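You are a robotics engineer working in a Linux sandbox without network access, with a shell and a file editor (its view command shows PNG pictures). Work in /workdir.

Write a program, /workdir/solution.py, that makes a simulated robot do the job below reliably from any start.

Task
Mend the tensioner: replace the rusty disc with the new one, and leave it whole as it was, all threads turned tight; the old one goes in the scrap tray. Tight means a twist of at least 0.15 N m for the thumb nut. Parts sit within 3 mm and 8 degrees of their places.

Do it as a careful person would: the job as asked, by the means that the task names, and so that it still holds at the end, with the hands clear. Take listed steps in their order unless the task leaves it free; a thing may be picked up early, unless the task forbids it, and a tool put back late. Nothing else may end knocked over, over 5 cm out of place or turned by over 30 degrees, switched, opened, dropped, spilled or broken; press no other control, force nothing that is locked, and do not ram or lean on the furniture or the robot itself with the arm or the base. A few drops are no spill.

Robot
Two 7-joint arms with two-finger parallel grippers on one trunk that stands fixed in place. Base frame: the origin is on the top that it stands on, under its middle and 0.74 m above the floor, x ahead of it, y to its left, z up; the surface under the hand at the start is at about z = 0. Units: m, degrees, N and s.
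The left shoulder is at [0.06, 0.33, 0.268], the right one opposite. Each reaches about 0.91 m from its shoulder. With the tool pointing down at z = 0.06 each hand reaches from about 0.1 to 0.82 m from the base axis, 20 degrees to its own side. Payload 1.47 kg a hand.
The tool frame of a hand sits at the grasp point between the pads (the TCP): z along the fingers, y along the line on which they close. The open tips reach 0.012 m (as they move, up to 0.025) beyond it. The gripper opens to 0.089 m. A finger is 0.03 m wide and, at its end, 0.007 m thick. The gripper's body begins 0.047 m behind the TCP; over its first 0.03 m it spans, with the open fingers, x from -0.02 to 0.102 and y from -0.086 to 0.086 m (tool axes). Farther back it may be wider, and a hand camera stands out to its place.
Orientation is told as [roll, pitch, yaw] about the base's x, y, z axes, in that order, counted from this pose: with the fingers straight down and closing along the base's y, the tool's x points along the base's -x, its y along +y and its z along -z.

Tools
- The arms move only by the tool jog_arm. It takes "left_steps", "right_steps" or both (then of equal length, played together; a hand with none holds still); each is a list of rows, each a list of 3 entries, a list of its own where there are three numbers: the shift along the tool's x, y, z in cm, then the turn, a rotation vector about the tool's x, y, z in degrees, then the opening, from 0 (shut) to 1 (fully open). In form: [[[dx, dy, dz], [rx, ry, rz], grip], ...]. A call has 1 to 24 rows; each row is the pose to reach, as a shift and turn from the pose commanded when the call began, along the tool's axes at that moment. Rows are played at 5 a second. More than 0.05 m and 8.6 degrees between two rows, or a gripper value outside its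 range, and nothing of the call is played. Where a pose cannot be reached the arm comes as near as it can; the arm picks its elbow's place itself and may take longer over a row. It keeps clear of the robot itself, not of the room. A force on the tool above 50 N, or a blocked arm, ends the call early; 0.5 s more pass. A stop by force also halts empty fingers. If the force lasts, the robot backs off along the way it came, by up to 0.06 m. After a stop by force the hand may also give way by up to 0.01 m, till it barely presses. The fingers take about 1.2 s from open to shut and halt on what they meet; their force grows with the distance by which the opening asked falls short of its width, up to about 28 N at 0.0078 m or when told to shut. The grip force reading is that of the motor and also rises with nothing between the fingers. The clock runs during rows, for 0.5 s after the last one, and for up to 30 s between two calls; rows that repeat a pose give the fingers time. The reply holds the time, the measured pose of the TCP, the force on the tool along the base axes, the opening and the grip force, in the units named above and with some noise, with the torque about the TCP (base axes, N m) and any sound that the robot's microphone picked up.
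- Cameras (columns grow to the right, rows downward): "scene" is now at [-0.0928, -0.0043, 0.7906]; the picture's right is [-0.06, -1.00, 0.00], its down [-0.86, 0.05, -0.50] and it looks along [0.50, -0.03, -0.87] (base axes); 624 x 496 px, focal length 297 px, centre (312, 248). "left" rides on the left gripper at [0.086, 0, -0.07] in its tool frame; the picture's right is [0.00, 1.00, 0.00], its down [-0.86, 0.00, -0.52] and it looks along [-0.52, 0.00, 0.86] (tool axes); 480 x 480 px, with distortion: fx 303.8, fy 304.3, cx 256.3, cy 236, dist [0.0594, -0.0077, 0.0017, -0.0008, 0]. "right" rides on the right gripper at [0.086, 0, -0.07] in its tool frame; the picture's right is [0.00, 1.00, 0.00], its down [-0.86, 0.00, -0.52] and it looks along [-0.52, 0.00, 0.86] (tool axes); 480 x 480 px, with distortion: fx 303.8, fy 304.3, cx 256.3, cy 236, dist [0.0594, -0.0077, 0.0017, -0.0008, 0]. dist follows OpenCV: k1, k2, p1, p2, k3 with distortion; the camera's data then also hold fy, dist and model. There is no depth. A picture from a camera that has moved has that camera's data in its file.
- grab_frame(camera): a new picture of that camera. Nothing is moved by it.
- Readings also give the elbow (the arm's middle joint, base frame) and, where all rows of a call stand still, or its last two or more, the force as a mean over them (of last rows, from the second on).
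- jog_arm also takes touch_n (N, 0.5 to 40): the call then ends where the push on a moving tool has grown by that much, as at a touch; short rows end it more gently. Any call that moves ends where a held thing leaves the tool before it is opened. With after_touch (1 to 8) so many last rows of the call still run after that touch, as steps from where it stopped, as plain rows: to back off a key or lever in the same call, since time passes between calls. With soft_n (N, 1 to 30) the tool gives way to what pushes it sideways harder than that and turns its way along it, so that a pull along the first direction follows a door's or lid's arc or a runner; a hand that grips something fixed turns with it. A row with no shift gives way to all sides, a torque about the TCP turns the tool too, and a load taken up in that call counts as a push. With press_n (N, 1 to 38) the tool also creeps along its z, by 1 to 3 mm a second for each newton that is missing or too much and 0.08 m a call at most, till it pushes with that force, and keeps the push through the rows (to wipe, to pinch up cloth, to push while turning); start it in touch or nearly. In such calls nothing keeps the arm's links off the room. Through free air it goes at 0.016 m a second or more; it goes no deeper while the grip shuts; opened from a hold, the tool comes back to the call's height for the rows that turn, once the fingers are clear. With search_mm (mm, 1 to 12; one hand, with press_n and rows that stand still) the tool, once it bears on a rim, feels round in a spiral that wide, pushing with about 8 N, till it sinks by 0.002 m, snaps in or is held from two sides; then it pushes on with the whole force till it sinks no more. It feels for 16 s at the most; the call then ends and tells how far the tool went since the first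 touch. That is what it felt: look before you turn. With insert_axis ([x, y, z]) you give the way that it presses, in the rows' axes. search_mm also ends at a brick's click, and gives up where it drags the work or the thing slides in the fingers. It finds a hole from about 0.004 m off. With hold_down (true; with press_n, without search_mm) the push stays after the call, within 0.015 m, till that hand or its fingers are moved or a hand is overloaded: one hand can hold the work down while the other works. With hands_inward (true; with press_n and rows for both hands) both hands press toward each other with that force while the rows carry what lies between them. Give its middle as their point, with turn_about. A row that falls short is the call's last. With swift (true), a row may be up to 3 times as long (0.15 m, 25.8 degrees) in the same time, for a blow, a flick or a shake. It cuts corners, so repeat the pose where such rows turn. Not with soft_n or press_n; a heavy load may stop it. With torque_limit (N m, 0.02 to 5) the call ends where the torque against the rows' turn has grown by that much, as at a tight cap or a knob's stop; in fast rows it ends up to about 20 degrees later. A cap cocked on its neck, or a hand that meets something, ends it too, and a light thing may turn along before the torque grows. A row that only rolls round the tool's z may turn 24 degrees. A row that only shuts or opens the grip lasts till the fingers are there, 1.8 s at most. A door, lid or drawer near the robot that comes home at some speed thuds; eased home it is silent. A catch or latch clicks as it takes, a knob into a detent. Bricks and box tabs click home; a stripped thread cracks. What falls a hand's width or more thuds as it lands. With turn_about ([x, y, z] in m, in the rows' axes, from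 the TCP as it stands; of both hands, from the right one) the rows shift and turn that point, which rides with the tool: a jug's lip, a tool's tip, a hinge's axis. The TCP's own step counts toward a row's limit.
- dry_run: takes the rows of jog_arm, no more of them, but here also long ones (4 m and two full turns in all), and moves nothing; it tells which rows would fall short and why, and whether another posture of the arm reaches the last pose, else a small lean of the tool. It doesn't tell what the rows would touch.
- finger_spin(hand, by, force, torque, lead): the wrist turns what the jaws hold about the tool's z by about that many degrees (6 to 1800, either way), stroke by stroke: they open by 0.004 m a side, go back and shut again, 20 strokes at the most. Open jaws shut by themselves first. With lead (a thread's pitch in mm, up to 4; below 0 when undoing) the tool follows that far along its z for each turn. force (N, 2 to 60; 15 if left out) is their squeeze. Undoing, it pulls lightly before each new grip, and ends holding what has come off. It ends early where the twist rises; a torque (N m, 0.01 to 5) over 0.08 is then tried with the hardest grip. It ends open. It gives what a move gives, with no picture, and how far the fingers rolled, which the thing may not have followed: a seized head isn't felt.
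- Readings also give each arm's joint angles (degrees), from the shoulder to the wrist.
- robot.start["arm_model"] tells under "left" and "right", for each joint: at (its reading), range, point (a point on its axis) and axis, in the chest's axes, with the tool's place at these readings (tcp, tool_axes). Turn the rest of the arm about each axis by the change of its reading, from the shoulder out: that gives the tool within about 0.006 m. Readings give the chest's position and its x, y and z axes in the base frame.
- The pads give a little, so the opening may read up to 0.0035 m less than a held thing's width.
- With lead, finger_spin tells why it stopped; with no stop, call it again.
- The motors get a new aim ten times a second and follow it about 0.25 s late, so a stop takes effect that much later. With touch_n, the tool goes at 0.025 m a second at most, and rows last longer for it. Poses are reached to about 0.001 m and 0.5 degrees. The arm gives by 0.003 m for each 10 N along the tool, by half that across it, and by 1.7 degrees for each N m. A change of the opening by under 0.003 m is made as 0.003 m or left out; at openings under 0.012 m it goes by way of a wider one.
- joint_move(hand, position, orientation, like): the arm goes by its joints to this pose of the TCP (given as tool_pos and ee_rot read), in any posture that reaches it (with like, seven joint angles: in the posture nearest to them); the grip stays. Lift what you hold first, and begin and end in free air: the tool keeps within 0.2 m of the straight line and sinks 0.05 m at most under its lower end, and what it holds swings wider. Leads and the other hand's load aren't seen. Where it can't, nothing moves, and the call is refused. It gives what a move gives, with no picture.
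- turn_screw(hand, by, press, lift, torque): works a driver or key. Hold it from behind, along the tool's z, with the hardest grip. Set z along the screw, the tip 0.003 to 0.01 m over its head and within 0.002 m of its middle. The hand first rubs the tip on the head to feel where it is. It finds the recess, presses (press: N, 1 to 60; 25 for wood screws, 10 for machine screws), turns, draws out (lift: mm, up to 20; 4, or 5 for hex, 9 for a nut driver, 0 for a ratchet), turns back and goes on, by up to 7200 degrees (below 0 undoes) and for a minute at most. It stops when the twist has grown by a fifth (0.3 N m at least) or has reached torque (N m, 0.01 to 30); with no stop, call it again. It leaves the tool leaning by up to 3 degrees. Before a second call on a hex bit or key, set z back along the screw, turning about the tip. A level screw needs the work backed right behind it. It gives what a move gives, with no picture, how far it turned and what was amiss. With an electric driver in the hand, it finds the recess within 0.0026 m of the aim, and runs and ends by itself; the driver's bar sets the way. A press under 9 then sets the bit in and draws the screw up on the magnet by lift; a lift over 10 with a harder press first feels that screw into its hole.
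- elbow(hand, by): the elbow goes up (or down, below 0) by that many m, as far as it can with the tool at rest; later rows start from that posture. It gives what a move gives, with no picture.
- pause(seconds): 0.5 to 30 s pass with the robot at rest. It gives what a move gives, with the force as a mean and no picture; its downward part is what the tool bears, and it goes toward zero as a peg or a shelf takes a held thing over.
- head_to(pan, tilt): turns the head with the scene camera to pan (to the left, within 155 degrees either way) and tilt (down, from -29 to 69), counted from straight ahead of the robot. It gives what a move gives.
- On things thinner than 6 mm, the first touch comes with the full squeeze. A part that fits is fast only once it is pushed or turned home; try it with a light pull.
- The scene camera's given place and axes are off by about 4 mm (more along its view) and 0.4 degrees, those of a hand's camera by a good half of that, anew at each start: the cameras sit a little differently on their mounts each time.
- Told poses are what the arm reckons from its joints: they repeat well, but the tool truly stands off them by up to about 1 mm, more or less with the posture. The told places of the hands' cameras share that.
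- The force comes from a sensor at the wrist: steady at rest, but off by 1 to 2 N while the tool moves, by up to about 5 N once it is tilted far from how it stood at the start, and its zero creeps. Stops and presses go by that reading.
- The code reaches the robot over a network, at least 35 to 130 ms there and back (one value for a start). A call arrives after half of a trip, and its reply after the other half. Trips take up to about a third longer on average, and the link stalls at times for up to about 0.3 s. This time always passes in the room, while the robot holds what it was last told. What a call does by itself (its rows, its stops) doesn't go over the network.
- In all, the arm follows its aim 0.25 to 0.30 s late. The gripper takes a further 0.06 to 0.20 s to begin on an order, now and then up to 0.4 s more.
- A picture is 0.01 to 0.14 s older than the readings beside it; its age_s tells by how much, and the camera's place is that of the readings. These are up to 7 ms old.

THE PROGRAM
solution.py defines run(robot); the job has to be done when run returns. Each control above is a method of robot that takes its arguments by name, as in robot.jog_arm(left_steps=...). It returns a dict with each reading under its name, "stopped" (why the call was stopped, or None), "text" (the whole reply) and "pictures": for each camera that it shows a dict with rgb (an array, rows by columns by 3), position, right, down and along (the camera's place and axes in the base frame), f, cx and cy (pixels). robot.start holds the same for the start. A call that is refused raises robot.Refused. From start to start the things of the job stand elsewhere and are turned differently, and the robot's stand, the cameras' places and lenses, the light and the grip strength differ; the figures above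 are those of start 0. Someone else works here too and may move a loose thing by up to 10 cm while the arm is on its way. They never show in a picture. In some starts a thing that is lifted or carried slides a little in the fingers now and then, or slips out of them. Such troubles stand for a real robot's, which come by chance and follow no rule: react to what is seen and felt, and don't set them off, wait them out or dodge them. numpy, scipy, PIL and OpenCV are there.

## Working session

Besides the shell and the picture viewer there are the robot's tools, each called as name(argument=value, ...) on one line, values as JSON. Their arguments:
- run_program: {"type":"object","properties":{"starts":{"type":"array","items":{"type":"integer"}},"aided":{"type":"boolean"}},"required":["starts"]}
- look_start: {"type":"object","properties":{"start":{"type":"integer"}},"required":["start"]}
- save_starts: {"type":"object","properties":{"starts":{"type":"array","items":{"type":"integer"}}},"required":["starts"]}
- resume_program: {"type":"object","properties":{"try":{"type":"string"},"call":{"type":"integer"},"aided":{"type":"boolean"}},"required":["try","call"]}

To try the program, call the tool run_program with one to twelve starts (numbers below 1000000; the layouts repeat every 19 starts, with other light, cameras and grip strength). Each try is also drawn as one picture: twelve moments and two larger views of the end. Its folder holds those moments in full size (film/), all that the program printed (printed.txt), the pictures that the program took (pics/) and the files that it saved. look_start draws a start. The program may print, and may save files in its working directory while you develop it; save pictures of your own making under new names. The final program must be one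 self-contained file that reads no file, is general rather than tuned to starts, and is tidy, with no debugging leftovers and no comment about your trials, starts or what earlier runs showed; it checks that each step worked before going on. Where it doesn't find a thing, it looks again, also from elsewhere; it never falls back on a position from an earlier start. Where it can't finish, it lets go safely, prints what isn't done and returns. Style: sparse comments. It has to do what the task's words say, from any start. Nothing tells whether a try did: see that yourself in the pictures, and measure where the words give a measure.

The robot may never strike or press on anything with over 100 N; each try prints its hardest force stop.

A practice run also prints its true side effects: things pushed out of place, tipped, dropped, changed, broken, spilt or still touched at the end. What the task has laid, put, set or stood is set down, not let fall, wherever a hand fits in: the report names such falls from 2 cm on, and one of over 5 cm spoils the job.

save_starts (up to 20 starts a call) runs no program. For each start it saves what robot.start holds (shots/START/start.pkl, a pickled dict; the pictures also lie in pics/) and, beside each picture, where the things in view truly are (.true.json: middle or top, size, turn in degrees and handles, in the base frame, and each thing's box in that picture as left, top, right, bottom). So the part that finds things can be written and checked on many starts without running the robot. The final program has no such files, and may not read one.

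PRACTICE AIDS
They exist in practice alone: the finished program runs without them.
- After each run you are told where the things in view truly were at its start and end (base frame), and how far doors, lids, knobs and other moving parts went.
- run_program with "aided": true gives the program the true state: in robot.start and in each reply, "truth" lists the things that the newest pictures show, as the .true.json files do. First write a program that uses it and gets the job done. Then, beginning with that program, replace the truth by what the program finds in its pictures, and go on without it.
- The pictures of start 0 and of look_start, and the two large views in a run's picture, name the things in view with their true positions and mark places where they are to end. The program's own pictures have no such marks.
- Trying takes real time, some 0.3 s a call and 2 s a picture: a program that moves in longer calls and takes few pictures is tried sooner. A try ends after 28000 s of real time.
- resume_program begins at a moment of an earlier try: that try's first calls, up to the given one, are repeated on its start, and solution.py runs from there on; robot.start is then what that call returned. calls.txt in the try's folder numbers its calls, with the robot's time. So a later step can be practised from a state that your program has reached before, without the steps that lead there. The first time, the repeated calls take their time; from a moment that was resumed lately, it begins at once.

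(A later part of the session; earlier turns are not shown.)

```bash
cd /workdir; python3 -c "
import json,pickle
for s in range(19):
    d=pickle.load(open(f'shots/{s}/start.pkl','rb'))
    print('---',s, d['left_tool_pos'],d['left_ee_rot'],d['right_tool_pos'],d['right_ee_rot'],d['head pan, tilt'], d['pictures']['scene']['position'], d['pictures']['scene']['f'], d['chest position'])
    t=json.load(open(f'shots/{s}/pics/000_scene.true.json'))
    for x in t['things']:
        if 'centre' in x: print('   ',x['name'].ljust(22),x['centre'],x['size'],x['yaw'],x['tilt'],x['foot_top_z'])
" | head -330
```

```text
--- 0 [0.4159, 0.2029, 0.2519] [0.0, 0.0, 0.0] [0.3689, -0.1315, 0.3431] [0.0, 0.0, 0.0] [-3.7, 59.9] [-0.0928 -0.0043  0.7906] 296.9 [0.0001, -0.0001, 0.268]
    tensioner block        [0.32, 0.036, 0.048] [0.1, 0.08, 0.096] -100.0 0 [0.0, 0.096]
    new disc               [0.422, -0.098, 0.019] [0.032, 0.032, 0.005] -79.0 0 [0.016, 0.021]
    spring cup             [0.32, 0.036, 0.059] [0.025, 0.025, 0.009] -100.0 0 [0.055, 0.064]
    tension spring         [0.32, 0.036, 0.068] [0.017, 0.017, 0.02] -100.0 0 [0.058, 0.078]
    number ring            [0.32, 0.036, 0.082] [0.035, 0.035, 0.009] -100.0 0 [0.078, 0.087]
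    thumb nut              [0.32, 0.036, 0.093] [0.024, 0.024, 0.012] -100.0 0 [0.087, 0.099]
    rusty disc             [0.32, 0.036, 0.053] [0.032, 0.032, 0.005] -100.0 0 [0.05, 0.055]
    parts board            [0.358, 0.157, 0.013] [0.22, 0.06, 0.025] 0.0 0 [0.0, 0.025]
    short frame clamp      [0.438, 0.312, 0.007] [0.022, 0.042, 0.014] -102.0 0 [0.0, 0.014]
    long frame clamp       [0.298, 0.312, 0.007] [0.12, 0.022, 0.014] -2.0 0 [0.0, 0.014]
    tensioner leaflet      [0.586, -0.079, 0.133] [0.42, 0.193, 0.265] -90.0 0 [0.0, 0.265]
    spare disc holder      [0.422, -0.098, 0.013] [0.07, 0.07, 0.025] -79.0 0 [0.0, 0.025]
    scrap tray             [0.298, -0.133, 0.009] [0.1, 0.08, 0.018] -90.0 0 [0.0, 0.018]
    patchwork strip        [0.453, 0.487, 0.027] [0.16, 0.055, 0.003] -90.0 0 [0.025, 0.028]
    border frame           [0.313, 0.487, 0.018] [0.2, 0.096, 0.017] -90.0 0 [0.009, 0.026]
--- 1 [0.4629, 0.2665, 0.2575] [0.0, -0.1, 0.0] [0.3751, -0.1124, 0.3049] [0.1, -0.1, 0.0] [32.8, 66.5] [-0.1102  0.0322  0.7833] 235.0 [-0.0, -0.0001, 0.2679]
    tensioner block        [0.179, 0.044, 0.048] [0.1, 0.08, 0.096] -75.0 0 [0.0, 0.096]
    new disc               [0.316, 0.081, 0.019] [0.032, 0.032, 0.005] -63.0 0 [0.016, 0.021]
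    number ring            [0.179, 0.044, 0.082] [0.035, 0.035, 0.009] -75.0 0 [0.078, 0.087]
    thumb nut              [0.179, 0.044, 0.093] [0.024, 0.024, 0.012] -75.0 0 [0.087, 0.099]
    tensioner leaflet      [0.599, 0.138, 0.133] [0.42, 0.193, 0.265] -86.0 0 [0.0, 0.265]
    parts board            [0.358, 0.257, 0.013] [0.22, 0.06, 0.025] 0.0 0 [0.0, 0.025]
    short frame clamp      [0.438, 0.412, 0.007] [0.022, 0.042, 0.014] -102.0 0 [0.0, 0.014]
    scrap tray             [0.298, -0.033, 0.009] [0.1, 0.08, 0.018] -90.0 0 [0.0, 0.018]
    long frame clamp       [0.298, 0.412, 0.007] [0.12, 0.022, 0.014] -2.0 0 [0.0, 0.014]
    spare disc holder      [0.316, 0.081, 0.013] [0.07, 0.07, 0.025] -63.0 0 [0.0, 0.025]
    patchwork strip        [0.453, 0.587, 0.027] [0.16, 0.055, 0.003] -90.0 0 [0.025, 0.028]
    border frame           [0.313, 0.587, 0.018] [0.2, 0.096, 0.017] -90.0 0 [0.009, 0.026]
--- 2 [0.4568, 0.2387, 0.2797] [0.0, 0.0, 0.1] [0.3772, -0.104, 0.2936] [0.0, 0.0, 0.0] [8.3, 60.3] [-0.0938  0.0096  0.7901] 303.0 [-0.0, -0.0, 0.268]
    tensioner block        [0.396, 0.058, 0.048] [0.1, 0.08, 0.096] -61.0 0 [0.0, 0.096]
    new disc               [0.447, -0.103, 0.019] [0.032, 0.032, 0.005] -93.0 0 [0.016, 0.021]
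    spring cup             [0.395, 0.058, 0.059] [0.025, 0.025, 0.009] -61.0 0 [0.055, 0.064]
    number ring            [0.395, 0.058, 0.082] [0.035, 0.035, 0.009] -61.0 0 [0.078, 0.087]
    thumb nut              [0.396, 0.058, 0.093] [0.024, 0.024, 0.012] -61.0 0 [0.087, 0.099]
    rusty disc             [0.395, 0.058, 0.053] [0.032, 0.032, 0.005] -61.0 0 [0.05, 0.055]
    parts board            [0.358, 0.207, 0.013] [0.22, 0.06, 0.025] 0.0 0 [0.0, 0.025]
    spare disc holder      [0.447, -0.103, 0.013] [0.07, 0.07, 0.025] -93.0 0 [0.0, 0.025]
    short frame clamp      [0.438, 0.362, 0.007] [0.022, 0.042, 0.014] -102.0 0 [0.0, 0.014]
    scrap tray             [0.298, -0.083, 0.009] [0.1, 0.08, 0.018] -90.0 0 [0.0, 0.018]
    tensioner leaflet      [0.618, 0.008, 0.133] [0.42, 0.193, 0.265] -87.0 0 [0.0, 0.265]
    long frame clamp       [0.298, 0.362, 0.007] [0.12, 0.022, 0.014] -2.0 0 [0.0, 0.014]
    patchwork strip        [0.453, 0.537, 0.027] [0.16, 0.055, 0.003] -90.0 0 [0.025, 0.028]
    border frame           [0.313, 0.537, 0.018] [0.2, 0.096, 0.017] -90.0 0 [0.009, 0.026]
--- 3 [0.4266, 0.1796, 0.2578] [0.0, 0.0, 0.0] [0.3824, -0.0824, 0.3046] [0.1, -0.1, 0.0] [5.1, 62.4] [-0.0958  0.0058  0.7877] 300.9 [-0.0001, 0.0, 0.268]
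    tensioner block        [0.328, 0.053, 0.048] [0.1, 0.08, 0.096] -122.0 0 [0.0, 0.096]
    new disc               [0.368, -0.12, 0.019] [0.032, 0.032, 0.005] -80.0 0 [0.016, 0.021]
    spring cup             [0.328, 0.053, 0.059] [0.025, 0.025, 0.009] -122.0 0 [0.055, 0.064]
    number ring            [0.328, 0.053, 0.082] [0.035, 0.035, 0.009] -122.0 0 [0.078, 0.087]
    thumb nut              [0.328, 0.053, 0.093] [0.024, 0.024, 0.012] -122.0 0 [0.087, 0.099]
    rusty disc             [0.328, 0.053, 0.053] [0.032, 0.032, 0.005] -122.0 0 [0.05, 0.055]
    parts board            [0.308, 0.207, 0.013] [0.22, 0.06, 0.025] 0.0 0 [0.0, 0.025]
    tensioner leaflet      [0.566, -0.018, 0.133] [0.42, 0.193, 0.265] -87.0 0 [0.0, 0.265]
    spare disc holder      [0.368, -0.12, 0.013] [0.07, 0.07, 0.025] -80.0 0 [0.0, 0.025]
    short frame clamp      [0.388, 0.362, 0.007] [0.022, 0.042, 0.014] -102.0 0 [0.0, 0.014]
    scrap tray             [0.248, -0.083, 0.009] [0.1, 0.08, 0.018] -90.0 0 [0.0, 0.018]
    long frame clamp       [0.248, 0.362, 0.007] [0.12, 0.022, 0.014] -2.0 0 [0.0, 0.014]
    patchwork strip        [0.403, 0.537, 0.027] [0.16, 0.055, 0.003] -90.0 0 [0.025, 0.028]
--- 4 [0.4203, 0.3263, 0.2799] [0.0, 0.0, 0.0] [0.5146, -0.103, 0.2457] [0.0, 0.0, 0.0] [1.4, 59.8] [-0.0925  0.0016  0.7907] 279.6 [0.0001, -0.0001, 0.2679]
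    tensioner block        [0.344, 0.1, 0.048] [0.1, 0.08, 0.096] -120.0 0 [0.0, 0.096]
    new disc               [0.404, -0.091, 0.019] [0.032, 0.032, 0.005] -56.0 0 [0.016, 0.021]
    number ring            [0.344, 0.1, 0.082] [0.035, 0.035, 0.009] -120.0 0 [0.078, 0.087]
    thumb nut              [0.344, 0.1, 0.093] [0.024, 0.024, 0.012] -120.0 0 [0.087, 0.099]
    spare disc holder      [0.404, -0.091, 0.013] [0.07, 0.07, 0.025] -56.0 0 [0.0, 0.025]
    short frame clamp      [0.438, 0.412, 0.007] [0.022, 0.042, 0.014] -102.0 0 [0.0, 0.014]
    parts board            [0.358, 0.257, 0.013] [0.22, 0.06, 0.025] 0.0 0 [0.0, 0.025]
    tensioner leaflet      [0.622, 0.14, 0.133] [0.42, 0.193, 0.265] -90.0 0 [0.0, 0.265]
    long frame clamp       [0.298, 0.412, 0.007] [0.12, 0.022, 0.014] -2.0 0 [0.0, 0.014]
    scrap tray             [0.298, -0.033, 0.009] [0.1, 0.08, 0.018] -90.0 0 [0.0, 0.018]
    patchwork strip        [0.453, 0.587, 0.027] [0.16, 0.055, 0.003] -90.0 0 [0.025, 0.028]
    border frame           [0.313, 0.587, 0.018] [0.2, 0.096, 0.017] -90.0 0 [0.009, 0.026]
--- 5 [0.4179, 0.1991, 0.2937] [0.0, 0.0, 0.1] [0.3796, -0.097, 0.3023] [0.0, 0.0, 0.0] [0.5, 62.9] [-9.620e-02  5.000e-04  7.872e-01] 299.7 [0.0, 0.0, 0.268]
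    tensioner block        [0.313, 0.057, 0.048] [0.1, 0.08, 0.096] -93.0 0 [0.0, 0.096]
    new disc               [0.358, -0.127, 0.019] [0.032, 0.032, 0.005] -84.0 0 [0.016, 0.021]
    spring cup             [0.313, 0.057, 0.059] [0.025, 0.025, 0.009] -93.0 0 [0.055, 0.064]
    number ring            [0.313, 0.057, 0.082] [0.035, 0.035, 0.009] -93.0 0 [0.078, 0.087]
    thumb nut              [0.313, 0.057, 0.093] [0.024, 0.024, 0.012] -93.0 0 [0.087, 0.099]
    rusty disc             [0.313, 0.057, 0.053] [0.032, 0.032, 0.005] -93.0 0 [0.05, 0.055]
    tensioner leaflet      [0.55, 0.059, 0.133] [0.42, 0.193, 0.265] -91.0 0 [0.0, 0.265]
    spare disc holder      [0.358, -0.127, 0.013] [0.07, 0.07, 0.025] -84.0 0 [0.0, 0.025]
    parts board            [0.308, 0.207, 0.013] [0.22, 0.06, 0.025] 0.0 0 [0.0, 0.025]
    scrap tray             [0.248, -0.083, 0.009] [0.1, 0.08, 0.018] -90.0 0 [0.0, 0.018]
    short frame clamp      [0.388, 0.362, 0.007] [0.022, 0.042, 0.014] -102.0 0 [0.0, 0.014]
    long frame clamp       [0.248, 0.362, 0.007] [0.12, 0.022, 0.014] -2.0 0 [0.0, 0.014]
    patchwork strip        [0.403, 0.537, 0.027] [0.16, 0.055, 0.003] -90.0 0 [0.025, 0.028]
--- 6 [0.3821, 0.261, 0.3555] [0.0, -0.1, 0.1] [0.4367, -0.1535, 0.2832] [0.0, -0.1, 0.1] [-22.8, 56.0] [-0.0939 -0.0277  0.7953] 243.9 [-0.0001, -0.0001, 0.2681]
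    tensioner block        [0.303, 0.065, 0.048] [0.1, 0.08, 0.096] -112.0 0 [0.0, 0.096]
    new disc               [0.365, -0.103, 0.019] [0.032, 0.032, 0.005] -127.0 0 [0.016, 0.021]
    spring cup             [0.303, 0.065, 0.059] [0.025, 0.025, 0.009] -112.0 0 [0.055, 0.064]
    number ring            [0.303, 0.065, 0.082] [0.035, 0.035, 0.009] -112.0 0 [0.078, 0.087]
    thumb nut              [0.303, 0.065, 0.093] [0.024, 0.024, 0.012] -112.0 0 [0.087, 0.099]
    rusty disc             [0.303, 0.065, 0.053] [0.032, 0.032, 0.005] -112.0 0 [0.05, 0.055]
    tensioner leaflet      [0.569, -0.027, 0.133] [0.42, 0.193, 0.265] -92.0 0 [0.0, 0.265]
    spare disc holder      [0.365, -0.103, 0.013] [0.07, 0.07, 0.025] -127.0 0 [0.0, 0.025]
    scrap tray             [0.248, -0.083, 0.009] [0.1, 0.08, 0.018] -90.0 0 [0.0, 0.018]
    parts board            [0.308, 0.207, 0.013] [0.22, 0.06, 0.025] 0.0 0 [0.0, 0.025]
    short frame clamp      [0.388, 0.362, 0.007] [0.022, 0.042, 0.014] -102.0 0 [0.0, 0.014]
    long frame clamp       [0.248, 0.362, 0.007] [0.12, 0.022, 0.014] -2.0 0 [0.0, 0.014]
    patchwork strip        [0.403, 0.537, 0.027] [0.16, 0.055, 0.003] -90.0 0 [0.025, 0.028]
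--- 7 [0.3977, 0.3564, 0.3013] [0.0, 0.0, 0.1] [0.4614, -0.0318, 0.3246] [0.0, 0.1, 0.1] [12.7, 62.2] [-0.0969  0.0142  0.788 ] 293.3 [-0.0001, 0.0, 0.268]
    tensioner block        [0.313, 0.128, 0.048] [0.1, 0.08, 0.096] -56.0 0 [0.0, 0.096]
    new disc               [0.387, -0.003, 0.019] [0.032, 0.032, 0.005] -112.0 0 [0.016, 0.021]
    spring cup             [0.313, 0.128, 0.059] [0.025, 0.025, 0.009] -56.0 0 [0.055, 0.064]
    number ring            [0.313, 0.128, 0.082] [0.035, 0.035, 0.009] -56.0 0 [0.078, 0.087]
    thumb nut              [0.313, 0.128, 0.093] [0.024, 0.024, 0.012] -56.0 0 [0.087, 0.099]
    rusty disc             [0.313, 0.128, 0.053] [0.032, 0.032, 0.005] -56.0 0 [0.05, 0.055]
    short frame clamp      [0.388, 0.412, 0.007] [0.022, 0.042, 0.014] -102.0 0 [0.0, 0.014]
    tensioner leaflet      [0.569, 0.118, 0.133] [0.42, 0.193, 0.265] -90.0 0 [0.0, 0.265]
    parts board            [0.308, 0.257, 0.013] [0.22, 0.06, 0.025] 0.0 0 [0.0, 0.025]
    spare disc holder      [0.387, -0.003, 0.013] [0.07, 0.07, 0.025] -112.0 0 [0.0, 0.025]
    long frame clamp       [0.248, 0.412, 0.007] [0.12, 0.022, 0.014] -2.0 0 [0.0, 0.014]
    patchwork strip        [0.403, 0.587, 0.027] [0.16, 0.055, 0.003] -90.0 0 [0.025, 0.028]
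    scrap tray             [0.248, -0.033, 0.009] [0.1, 0.08, 0.018] -90.0 0 [0.0, 0.018]
    border frame           [0.263, 0.587, 0.018] [0.2, 0.096, 0.017] -90.0 0 [0.009, 0.026]
--- 8 [0.3952, 0.2407, 0.2897] [0.0, 0.0, 0.0] [0.4419, -0.137, 0.2575] [0.0, 0.0, 0.0] [-5.9, 68.8] [-0.1039 -0.0057  0.7811] 306.8 [0.0, 0.0, 0.268]
    tensioner block        [0.315, 0.077, 0.048] [0.1, 0.08, 0.096] -125.0 0 [0.0, 0.096]
    new disc               [0.332, -0.051, 0.019] [0.032, 0.032, 0.005] -74.0 0 [0.016, 0.021]
    spring cup             [0.315, 0.077, 0.059] [0.025, 0.025, 0.009] -125.0 0 [0.055, 0.064]
    number ring            [0.315, 0.077, 0.082] [0.035, 0.035, 0.009] -125.0 0 [0.078, 0.087]
    thumb nut              [0.315, 0.077, 0.093] [0.024, 0.024, 0.012] -125.0 0 [0.087, 0.099]
    rusty disc             [0.315, 0.077, 0.053] [0.032, 0.032, 0.005] -125.0 0 [0.05, 0.055]
    tensioner leaflet      [0.519, 0.043, 0.133] [0.42, 0.193, 0.265] -88.0 0 [0.0, 0.265]
    spare disc holder      [0.332, -0.051, 0.013] [0.07, 0.07, 0.025] -74.0 0 [0.0, 0.025]
    short frame clamp      [0.338, 0.362, 0.007] [0.022, 0.042, 0.014] -102.0 0 [0.0, 0.014]
    parts board            [0.258, 0.207, 0.013] [0.22, 0.06, 0.025] 0.0 0 [0.0, 0.025]
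    scrap tray             [0.198, -0.083, 0.009] [0.1, 0.08, 0.018] -90.0 0 [0.0, 0.018]
    long frame clamp       [0.198, 0.362, 0.007] [0.12, 0.022, 0.014] -2.0 0 [0.0, 0.014]
    patchwork strip        [0.353, 0.537, 0.027] [0.16, 0.055, 0.003] -90.0 0 [0.025, 0.028]
    border frame           [0.213, 0.537, 0.018] [0.2, 0.096, 0.017] -90.0 0 [0.009, 0.026]
--- 9 [0.4189, 0.196, 0.298] [0.0, 0.0, 0.1] [0.3552, -0.1634, 0.33] [0.0, 0.1, 0.1] [-4.8, 60.6] [-0.0936 -0.0056  0.7899] 295.2 [-0.0, -0.0, 0.268]
    tensioner block        [0.335, 0.034, 0.048] [0.1, 0.08, 0.096] -127.0 0 [0.0, 0.096]
    new disc               [0.419, -0.115, 0.019] [0.032, 0.032, 0.005] -113.0 0 [0.016, 0.021]
    spring cup             [0.335, 0.034, 0.059] [0.025, 0.025, 0.009] -127.0 0 [0.055, 0.064]
    number ring            [0.335, 0.034, 0.082] [0.035, 0.035, 0.009] -127.0 0 [0.078, 0.087]
    thumb nut              [0.335, 0.034, 0.093] [0.024, 0.024, 0.012] -127.0 0 [0.087, 0.099]
    rusty disc             [0.335, 0.034, 0.053] [0.032, 0.032, 0.005] -127.0 0 [0.05, 0.055]
    parts board            [0.358, 0.157, 0.013] [0.22, 0.06, 0.025] 0.0 0 [0.0, 0.025]
    short frame clamp      [0.438, 0.312, 0.007] [0.022, 0.042, 0.014] -102.0 0 [0.0, 0.014]
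    scrap tray             [0.298, -0.133, 0.009] [0.1, 0.08, 0.018] -90.0 0 [0.0, 0.018]
    tensioner leaflet      [0.592, 0.0, 0.133] [0.42, 0.193, 0.265] -91.0 0 [0.0, 0.265]
    spare disc holder      [0.419, -0.115, 0.013] [0.07, 0.07, 0.025] -113.0 0 [0.0, 0.025]
    long frame clamp       [0.298, 0.312, 0.007] [0.12, 0.022, 0.014] -2.0 0 [0.0, 0.014]
    patchwork strip        [0.453, 0.487, 0.027] [0.16, 0.055, 0.003] -90.0 0 [0.025, 0.028]
    border frame           [0.313, 0.487, 0.018] [0.2, 0.096, 0.017] -90.0 0 [0.009, 0.026]
--- 10 [0.3841, 0.2585, 0.2852] [0.0, 0.0, 0.0] [0.4464, -0.1215, 0.2549] [0.0, 0.0, 0.0] [-11.3, 63.4] [-0.098  -0.0124  0.7866] 238.3 [-0.0001, 0.0, 0.2681]
    tensioner block        [0.298, 0.053, 0.048] [0.1, 0.08, 0.096] -64.0 0 [0.0, 0.096]
    new disc               [0.369, -0.137, 0.019] [0.032, 0.032, 0.005] -61.0 0 [0.016, 0.021]
    spring cup             [0.298, 0.053, 0.059] [0.025, 0.025, 0.009] -64.0 0 [0.055, 0.064]
    tension spring         [0.298, 0.053, 0.068] [0.017, 0.017, 0.02] -64.0 0 [0.058, 0.078]
    number ring            [0.298, 0.053, 0.082] [0.035, 0.035, 0.009] -64.0 0 [0.078, 0.087]
    thumb nut              [0.298, 0.053, 0.093] [0.024, 0.024, 0.012] -64.0 0 [0.087, 0.099]
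    rusty disc             [0.298, 0.053, 0.053] [0.032, 0.032, 0.005] -64.0 0 [0.05, 0.055]
    spare disc holder      [0.369, -0.137, 0.013] [0.07, 0.07, 0.025] -61.0 0 [0.0, 0.025]
    tensioner leaflet      [0.532, 0.076, 0.133] [0.42, 0.193, 0.265] -90.0 0 [0.0, 0.265]
    parts board            [0.308, 0.207, 0.013] [0.22, 0.06, 0.025] 0.0 0 [0.0, 0.025]
    short frame clamp      [0.388, 0.362, 0.007] [0.022, 0.042, 0.014] -102.0 0 [0.0, 0.014]
    scrap tray             [0.248, -0.083, 0.009] [0.1, 0.08, 0.018] -90.0 0 [0.0, 0.018]
    long frame clamp       [0.248, 0.362, 0.007] [0.12, 0.022, 0.014] -2.0 0 [0.0, 0.014]
    patchwork strip        [0.403, 0.537, 0.027] [0.16, 0.055, 0.003] -90.0 0 [0.025, 0.028]
    border frame           [0.263, 0.537, 0.018] [0.2, 0.096, 0.017] -90.0 0 [0.009, 0.026]
--- 11 [0.4095, 0.2152, 0.3054] [0.0, -0.1, -0.1] [0.3856, -0.0692, 0.319] [0.0, -0.1, 0.0] [10.9, 65.9] [-0.1011  0.0113  0.7839] 299.2 [-0.0, 0.0002, 0.268]
    tensioner block        [0.264, 0.07, 0.048] [0.1, 0.08, 0.096] -59.0 0 [0.0, 0.096]
    new disc               [0.325, -0.084, 0.019] [0.032, 0.032, 0.005] -100.0 0 [0.016, 0.021]
    spring cup             [0.264, 0.07, 0.059] [0.025, 0.025, 0.009] -59.0 0 [0.055, 0.064]
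    number ring            [0.264, 0.07, 0.082] [0.035, 0.035, 0.009] -59.0 0 [0.078, 0.087]
    thumb nut              [0.264, 0.07, 0.093] [0.024, 0.024, 0.012] -59.0 0 [0.087, 0.099]
    rusty disc             [0.264, 0.07, 0.053] [0.032, 0.032, 0.005] -59.0 0 [0.05, 0.055]
    tensioner leaflet      [0.513, 0.095, 0.133] [0.42, 0.193, 0.265] -88.0 0 [0.0, 0.265]
    spare disc holder      [0.325, -0.084, 0.013] [0.07, 0.07, 0.025] -100.0 0 [0.0, 0.025]
    parts board            [0.258, 0.207, 0.013] [0.22, 0.06, 0.025] 0.0 0 [0.0, 0.025]
    short frame clamp      [0.338, 0.362, 0.007] [0.022, 0.042, 0.014] -102.0 0 [0.0, 0.014]
    scrap tray             [0.198, -0.083, 0.009] [0.1, 0.08, 0.018] -90.0 0 [0.0, 0.018]
    long frame clamp       [0.198, 0.362, 0.007] [0.12, 0.022, 0.014] -2.0 0 [0.0, 0.014]
    patchwork strip        [0.353, 0.537, 0.027] [0.16, 0.055, 0.003] -90.0 0 [0.025, 0.028]
--- 12 [0.385, 0.3606, 0.2863] [0.0, 0.0, 0.0] [0.3841, -0.0766, 0.3422] [0.0, 0.0, 0.0] [6.7, 60.7] [-0.0939  0.0077  0.7898] 247.5 [-0.0, 0.0001, 0.2682]
    tensioner block        [0.302, 0.101, 0.048] [0.1, 0.08, 0.096] -95.0 0 [0.0, 0.096]
    new disc               [0.303, -0.096, 0.019] [0.032, 0.032, 0.005] -115.0 0 [0.016, 0.021]
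    spring cup             [0.302, 0.101, 0.059] [0.025, 0.025, 0.009] -95.0 0 [0.055, 0.064]
    number ring            [0.302, 0.101, 0.082] [0.035, 0.035, 0.009] -95.0 0 [0.078, 0.087]
    thumb nut              [0.302, 0.101, 0.093] [0.024, 0.024, 0.012] -95.0 0 [0.087, 0.099]
    rusty disc             [0.302, 0.101, 0.053] [0.032, 0.032, 0.005] -95.0 0 [0.05, 0.055]
    short frame clamp      [0.338, 0.412, 0.007] [0.022, 0.042, 0.014] -102.0 0 [0.0, 0.014]
    tensioner leaflet      [0.493, 0.022, 0.133] [0.42, 0.193, 0.265] -89.0 0 [0.0, 0.265]
    parts board            [0.258, 0.257, 0.013] [0.22, 0.06, 0.025] 0.0 0 [0.0, 0.025]
    long frame clamp       [0.198, 0.412, 0.007] [0.12, 0.022, 0.014] -2.0 0 [0.0, 0.014]
    patchwork strip        [0.353, 0.587, 0.027] [0.16, 0.055, 0.003] -90.0 0 [0.025, 0.028]
    spare disc holder      [0.303, -0.096, 0.013] [0.07, 0.07, 0.025] -115.0 0 [0.0, 0.025]
    scrap tray             [0.198, -0.033, 0.009] [0.1, 0.08, 0.018] -90.0 0 [0.0, 0.018]
    border frame           [0.213, 0.587, 0.018] [0.2, 0.096, 0.017] -90.0 0 [0.009, 0.026]
--- 13 [0.3815, 0.3588, 0.2909] [0.0, 0.0, 0.0] [0.5058, 0.0176, 0.2716] [0.0, 0.0, 0.0] [8.9, 65.2] [-0.0998  0.0094  0.7846] 265.4 [-0.0002, 0.0, 0.268]
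    tensioner block        [0.222, 0.125, 0.048] [0.1, 0.08, 0.096] -149.0 0 [0.0, 0.096]
    new disc               [0.33, -0.054, 0.019] [0.032, 0.032, 0.005] -102.0 0 [0.016, 0.021]
    number ring            [0.222, 0.125, 0.082] [0.035, 0.035, 0.009] -148.0 0 [0.078, 0.087]
    thumb nut              [0.222, 0.125, 0.093] [0.024, 0.024, 0.012] -149.0 0 [0.087, 0.099]
    tensioner leaflet      [0.501, 0.181, 0.133] [0.42, 0.193, 0.265] -92.0 0 [0.0, 0.265]
    short frame clamp      [0.338, 0.412, 0.007] [0.022, 0.042, 0.014] -102.0 0 [0.0, 0.014]
    spare disc holder      [0.33, -0.054, 0.013] [0.07, 0.07, 0.025] -102.0 0 [0.0, 0.025]
    parts board            [0.258, 0.257, 0.013] [0.22, 0.06, 0.025] 0.0 0 [0.0, 0.025]
    long frame clamp       [0.198, 0.412, 0.007] [0.12, 0.022, 0.014] -2.0 0 [0.0, 0.014]
    patchwork strip        [0.353, 0.587, 0.027] [0.16, 0.055, 0.003] -90.0 0 [0.025, 0.028]
    border frame           [0.213, 0.587, 0.018] [0.2, 0.096, 0.017] -90.0 0 [0.009, 0.026]
    scrap tray             [0.198, -0.033, 0.009] [0.1, 0.08, 0.018] -90.0 0 [0.0, 0.018]
--- 14 [0.3958, 0.2402, 0.3112] [0.0, 0.0, 0.2] [0.4497, -0.1085, 0.253] [0.0, 0.0, 0.0] [-8.1, 61.2] [-0.0948 -0.0093  0.7891] 243.5 [-0.0001, 0.0001, 0.2678]
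    tensioner block        [0.374, 0.084, 0.048] [0.1, 0.08, 0.096] -125.0 0 [0.0, 0.096]
    new disc               [0.346, -0.149, 0.019] [0.032, 0.032, 0.005] -97.0 0 [0.016, 0.021]
    spring cup             [0.374, 0.084, 0.059] [0.025, 0.025, 0.009] -125.0 0 [0.055, 0.064]
    tension spring         [0.374, 0.084, 0.068] [0.017, 0.017, 0.02] -125.0 0 [0.058, 0.078]
    number ring            [0.374, 0.084, 0.082] [0.035, 0.035, 0.009] -125.0 0 [0.078, 0.087]
    thumb nut              [0.374, 0.084, 0.093] [0.024, 0.024, 0.012] -125.0 0 [0.087, 0.099]
    rusty disc             [0.374, 0.084, 0.053] [0.032, 0.032, 0.005] -125.0 0 [0.05, 0.055]
    spare disc holder      [0.346, -0.149, 0.013] [0.07, 0.07, 0.025] -97.0 0 [0.0, 0.025]
    tensioner leaflet      [0.564, 0.076, 0.133] [0.42, 0.193, 0.265] -94.0 0 [0.0, 0.265]
    parts board            [0.308, 0.207, 0.013] [0.22, 0.06, 0.025] 0.0 0 [0.0, 0.025]
    scrap tray             [0.248, -0.083, 0.009] [0.1, 0.08, 0.018] -90.0 0 [0.0, 0.018]
    short frame clamp      [0.388, 0.362, 0.007] [0.022, 0.042, 0.014] -102.0 0 [0.0, 0.014]
    long frame clamp       [0.248, 0.362, 0.007] [0.12, 0.022, 0.014] -2.0 0 [0.0, 0.014]
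    patchwork strip        [0.403, 0.537, 0.027] [0.16, 0.055, 0.003] -90.0 0 [0.025, 0.028]
    border frame           [0.263, 0.537, 0.018] [0.2, 0.096, 0.017] -90.0 0 [0.009, 0.026]
--- 15 [0.4484, 0.4466, 0.2579] [0.0, 0.0, 0.1] [0.3903, -0.03, 0.3054] [0.0, 0.0, 0.0] [7.9, 60.5] [-0.0912  0.0095  0.7849] 315.8 [-0.0001, 0.0002, 0.268]
    tensioner block        [0.313, 0.125, 0.048] [0.1, 0.08, 0.096] -112.0 0 [0.0, 0.096]
    new disc               [0.415, -0.009, 0.019] [0.032, 0.032, 0.005] -61.0 0 [0.016, 0.021]
    spring cup             [0.313, 0.125, 0.059] [0.025, 0.025, 0.009] -112.0 0 [0.055, 0.064]
    number ring            [0.313, 0.125, 0.082] [0.035, 0.035, 0.009] -112.0 0 [0.078, 0.087]
    thumb nut              [0.313, 0.125, 0.093] [0.024, 0.024, 0.012] -112.0 0 [0.087, 0.099]
    rusty disc             [0.313, 0.125, 0.053] [0.032, 0.032, 0.005] -112.0 0 [0.05, 0.055]
    short frame clamp      [0.438, 0.412, 0.007] [0.022, 0.042, 0.014] -102.0 0 [0.0, 0.014]
    patchwork strip        [0.453, 0.587, 0.027] [0.16, 0.055, 0.003] -90.0 0 [0.025, 0.028]
    long frame clamp       [0.298, 0.412, 0.007] [0.12, 0.022, 0.014] -2.0 0 [0.0, 0.014]
    spare disc holder      [0.415, -0.009, 0.013] [0.07, 0.07, 0.025] -61.0 0 [0.0, 0.025]
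    border frame           [0.313, 0.587, 0.018] [0.2, 0.096, 0.017] -90.0 0 [0.009, 0.026]
    scrap tray             [0.298, -0.033, 0.009] [0.1, 0.08, 0.018] -90.0 0 [0.0, 0.018]
    parts board            [0.358, 0.257, 0.013] [0.22, 0.06, 0.025] 0.0 0 [0.0, 0.025]
    tensioner leaflet      [0.599, 0.143, 0.133] [0.42, 0.193, 0.265] -88.0 0 [0.0, 0.265]
--- 16 [0.4275, 0.1769, 0.3011] [0.0, 0.0, 0.0] [0.3788, -0.0989, 0.3155] [0.0, 0.0, 0.0] [5.7, 61.9] [-0.0954  0.0065  0.7882] 256.7 [0.0001, 0.0001, 0.2681]
    tensioner block        [0.352, 0.051, 0.048] [0.1, 0.08, 0.096] -64.0 0 [0.0, 0.096]
    new disc               [0.373, -0.117, 0.019] [0.032, 0.032, 0.005] -90.0 0 [0.016, 0.021]
    spring cup             [0.352, 0.051, 0.059] [0.025, 0.025, 0.009] -64.0 0 [0.055, 0.064]
    number ring            [0.352, 0.051, 0.082] [0.035, 0.035, 0.009] -64.0 0 [0.078, 0.087]
    thumb nut              [0.352, 0.051, 0.093] [0.024, 0.024, 0.012] -64.0 0 [0.087, 0.099]
    rusty disc             [0.352, 0.051, 0.053] [0.032, 0.032, 0.005] -64.0 0 [0.05, 0.055]
    tensioner leaflet      [0.545, 0.106, 0.133] [0.42, 0.193, 0.265] -93.0 0 [0.0, 0.265]
    spare disc holder      [0.373, -0.117, 0.013] [0.07, 0.07, 0.025] -90.0 0 [0.0, 0.025]
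    parts board            [0.308, 0.207, 0.013] [0.22, 0.06, 0.025] 0.0 0 [0.0, 0.025]
    scrap tray             [0.248, -0.083, 0.009] [0.1, 0.08, 0.018] -90.0 0 [0.0, 0.018]
    short frame clamp      [0.388, 0.362, 0.007] [0.022, 0.042, 0.014] -102.0 0 [0.0, 0.014]
    long frame clamp       [0.248, 0.362, 0.007] [0.12, 0.022, 0.014] -2.0 0 [0.0, 0.014]
--- 17 [0.409, 0.2734, 0.2807] [0.0, 0.0, 0.0] [0.3642, -0.1436, 0.3122] [0.0, 0.0, 0.0] [10.1, 62.9] [-0.0972  0.0112  0.7871] 248.9 [-0.0001, 0.0, 0.268]
    tensioner block        [0.352, 0.06, 0.048] [0.1, 0.08, 0.096] -47.0 0 [0.0, 0.096]
    new disc               [0.382, -0.112, 0.019] [0.032, 0.032, 0.005] -65.0 0 [0.016, 0.021]
    spring cup             [0.352, 0.06, 0.059] [0.025, 0.025, 0.009] -47.0 0 [0.055, 0.064]
    tension spring         [0.352, 0.06, 0.068] [0.017, 0.017, 0.02] -47.0 0 [0.058, 0.078]
    number ring            [0.352, 0.06, 0.082] [0.035, 0.035, 0.009] -47.0 0 [0.078, 0.087]
    thumb nut              [0.352, 0.06, 0.093] [0.024, 0.024, 0.012] -47.0 0 [0.087, 0.099]
    rusty disc             [0.352, 0.06, 0.053] [0.032, 0.032, 0.005] -47.0 0 [0.05, 0.055]
    tensioner leaflet      [0.555, 0.16, 0.133] [0.42, 0.193, 0.265] -91.0 0 [0.0, 0.265]
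    short frame clamp      [0.388, 0.362, 0.007] [0.022, 0.042, 0.014] -102.0 0 [0.0, 0.014]
    parts board            [0.308, 0.207, 0.013] [0.22, 0.06, 0.025] 0.0 0 [0.0, 0.025]
    spare disc holder      [0.382, -0.112, 0.013] [0.07, 0.07, 0.025] -65.0 0 [0.0, 0.025]
    long frame clamp       [0.248, 0.362, 0.007] [0.12, 0.022, 0.014] -2.0 0 [0.0, 0.014]
    scrap tray             [0.248, -0.083, 0.009] [0.1, 0.08, 0.018] -90.0 0 [0.0, 0.018]
    patchwork strip        [0.403, 0.537, 0.027] [0.16, 0.055, 0.003] -90.0 0 [0.025, 0.028]
    border frame           [0.263, 0.537, 0.018] [0.2, 0.096, 0.017] -90.0 0 [0.009, 0.026]
--- 18 [0.4521, 0.4397, 0.2527] [0.0, 0.0, 0.1] [0.4622, -0.0168, 0.2628] [0.0, 0.0, 0.1] [3.8, 63.3] [-0.0968  0.0042  0.7868] 243.5 [-0.0001, 0.0, 0.2681]
    tensioner block        [0.215, 0.118, 0.048] [0.1, 0.08, 0.096] -68.0 0 [0.0, 0.096]
    new disc               [0.429, -0.053, 0.019] [0.032, 0.032, 0.005] -92.0 0 [0.016, 0.021]
    number ring            [0.215, 0.118, 0.082] [0.035, 0.035, 0.009] -67.0 0 [0.078, 0.087]
    thumb nut              [0.215, 0.118, 0.093] [0.024, 0.024, 0.012] -68.0 0 [0.087, 0.099]
    short frame clamp      [0.438, 0.412, 0.007] [0.022, 0.042, 0.014] -102.0 0 [0.0, 0.014]
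    spare disc holder      [0.429, -0.053, 0.013] [0.07, 0.07, 0.025] -92.0 0 [0.0, 0.025]
    patchwork strip        [0.453, 0.587, 0.027] [0.16, 0.055, 0.003] -90.0 0 [0.025, 0.028]
    tensioner leaflet      [0.626, 0.128, 0.133] [0.42, 0.193, 0.265] -88.0 0 [0.0, 0.265]
    long frame clamp       [0.298, 0.412, 0.007] [0.12, 0.022, 0.014] -2.0 0 [0.0, 0.014]
    scrap tray             [0.298, -0.033, 0.009] [0.1, 0.08, 0.018] -90.0 0 [0.0, 0.018]
    border frame           [0.313, 0.587, 0.018] [0.2, 0.096, 0.017] -90.0 0 [0.009, 0.026]
    parts board            [0.358, 0.257, 0.013] [0.22, 0.06, 0.025] 0.0 0 [0.0, 0.025]
    long frame clamp       [0.428, 0.762, 0.007] [0.12, 0.022, 0.014] 4.0 0 [0.0, 0.014]
```

```bash
cd /workdir; mkdir -p v; python3 -c "
from PIL import Image
for k,(a,b) in enumerate([(0,6),(6,12),(12,18)]):
    im=Image.new('RGB',(624*3,496*2))
    for i,s in enumerate(range(a,b)):
        im.paste(Image.open(f'shots/{s}/pics/000_scene.png'),((i%3)*624,(i//3)*496))
    im.save(f'v/m{k}.png')
im=Image.open('shots/0/pics/000_right.png').rotate(180).resize((1440,1440),Image.LANCZOS); im.save('v/r0.png')
"
```

```text
(no output)
```

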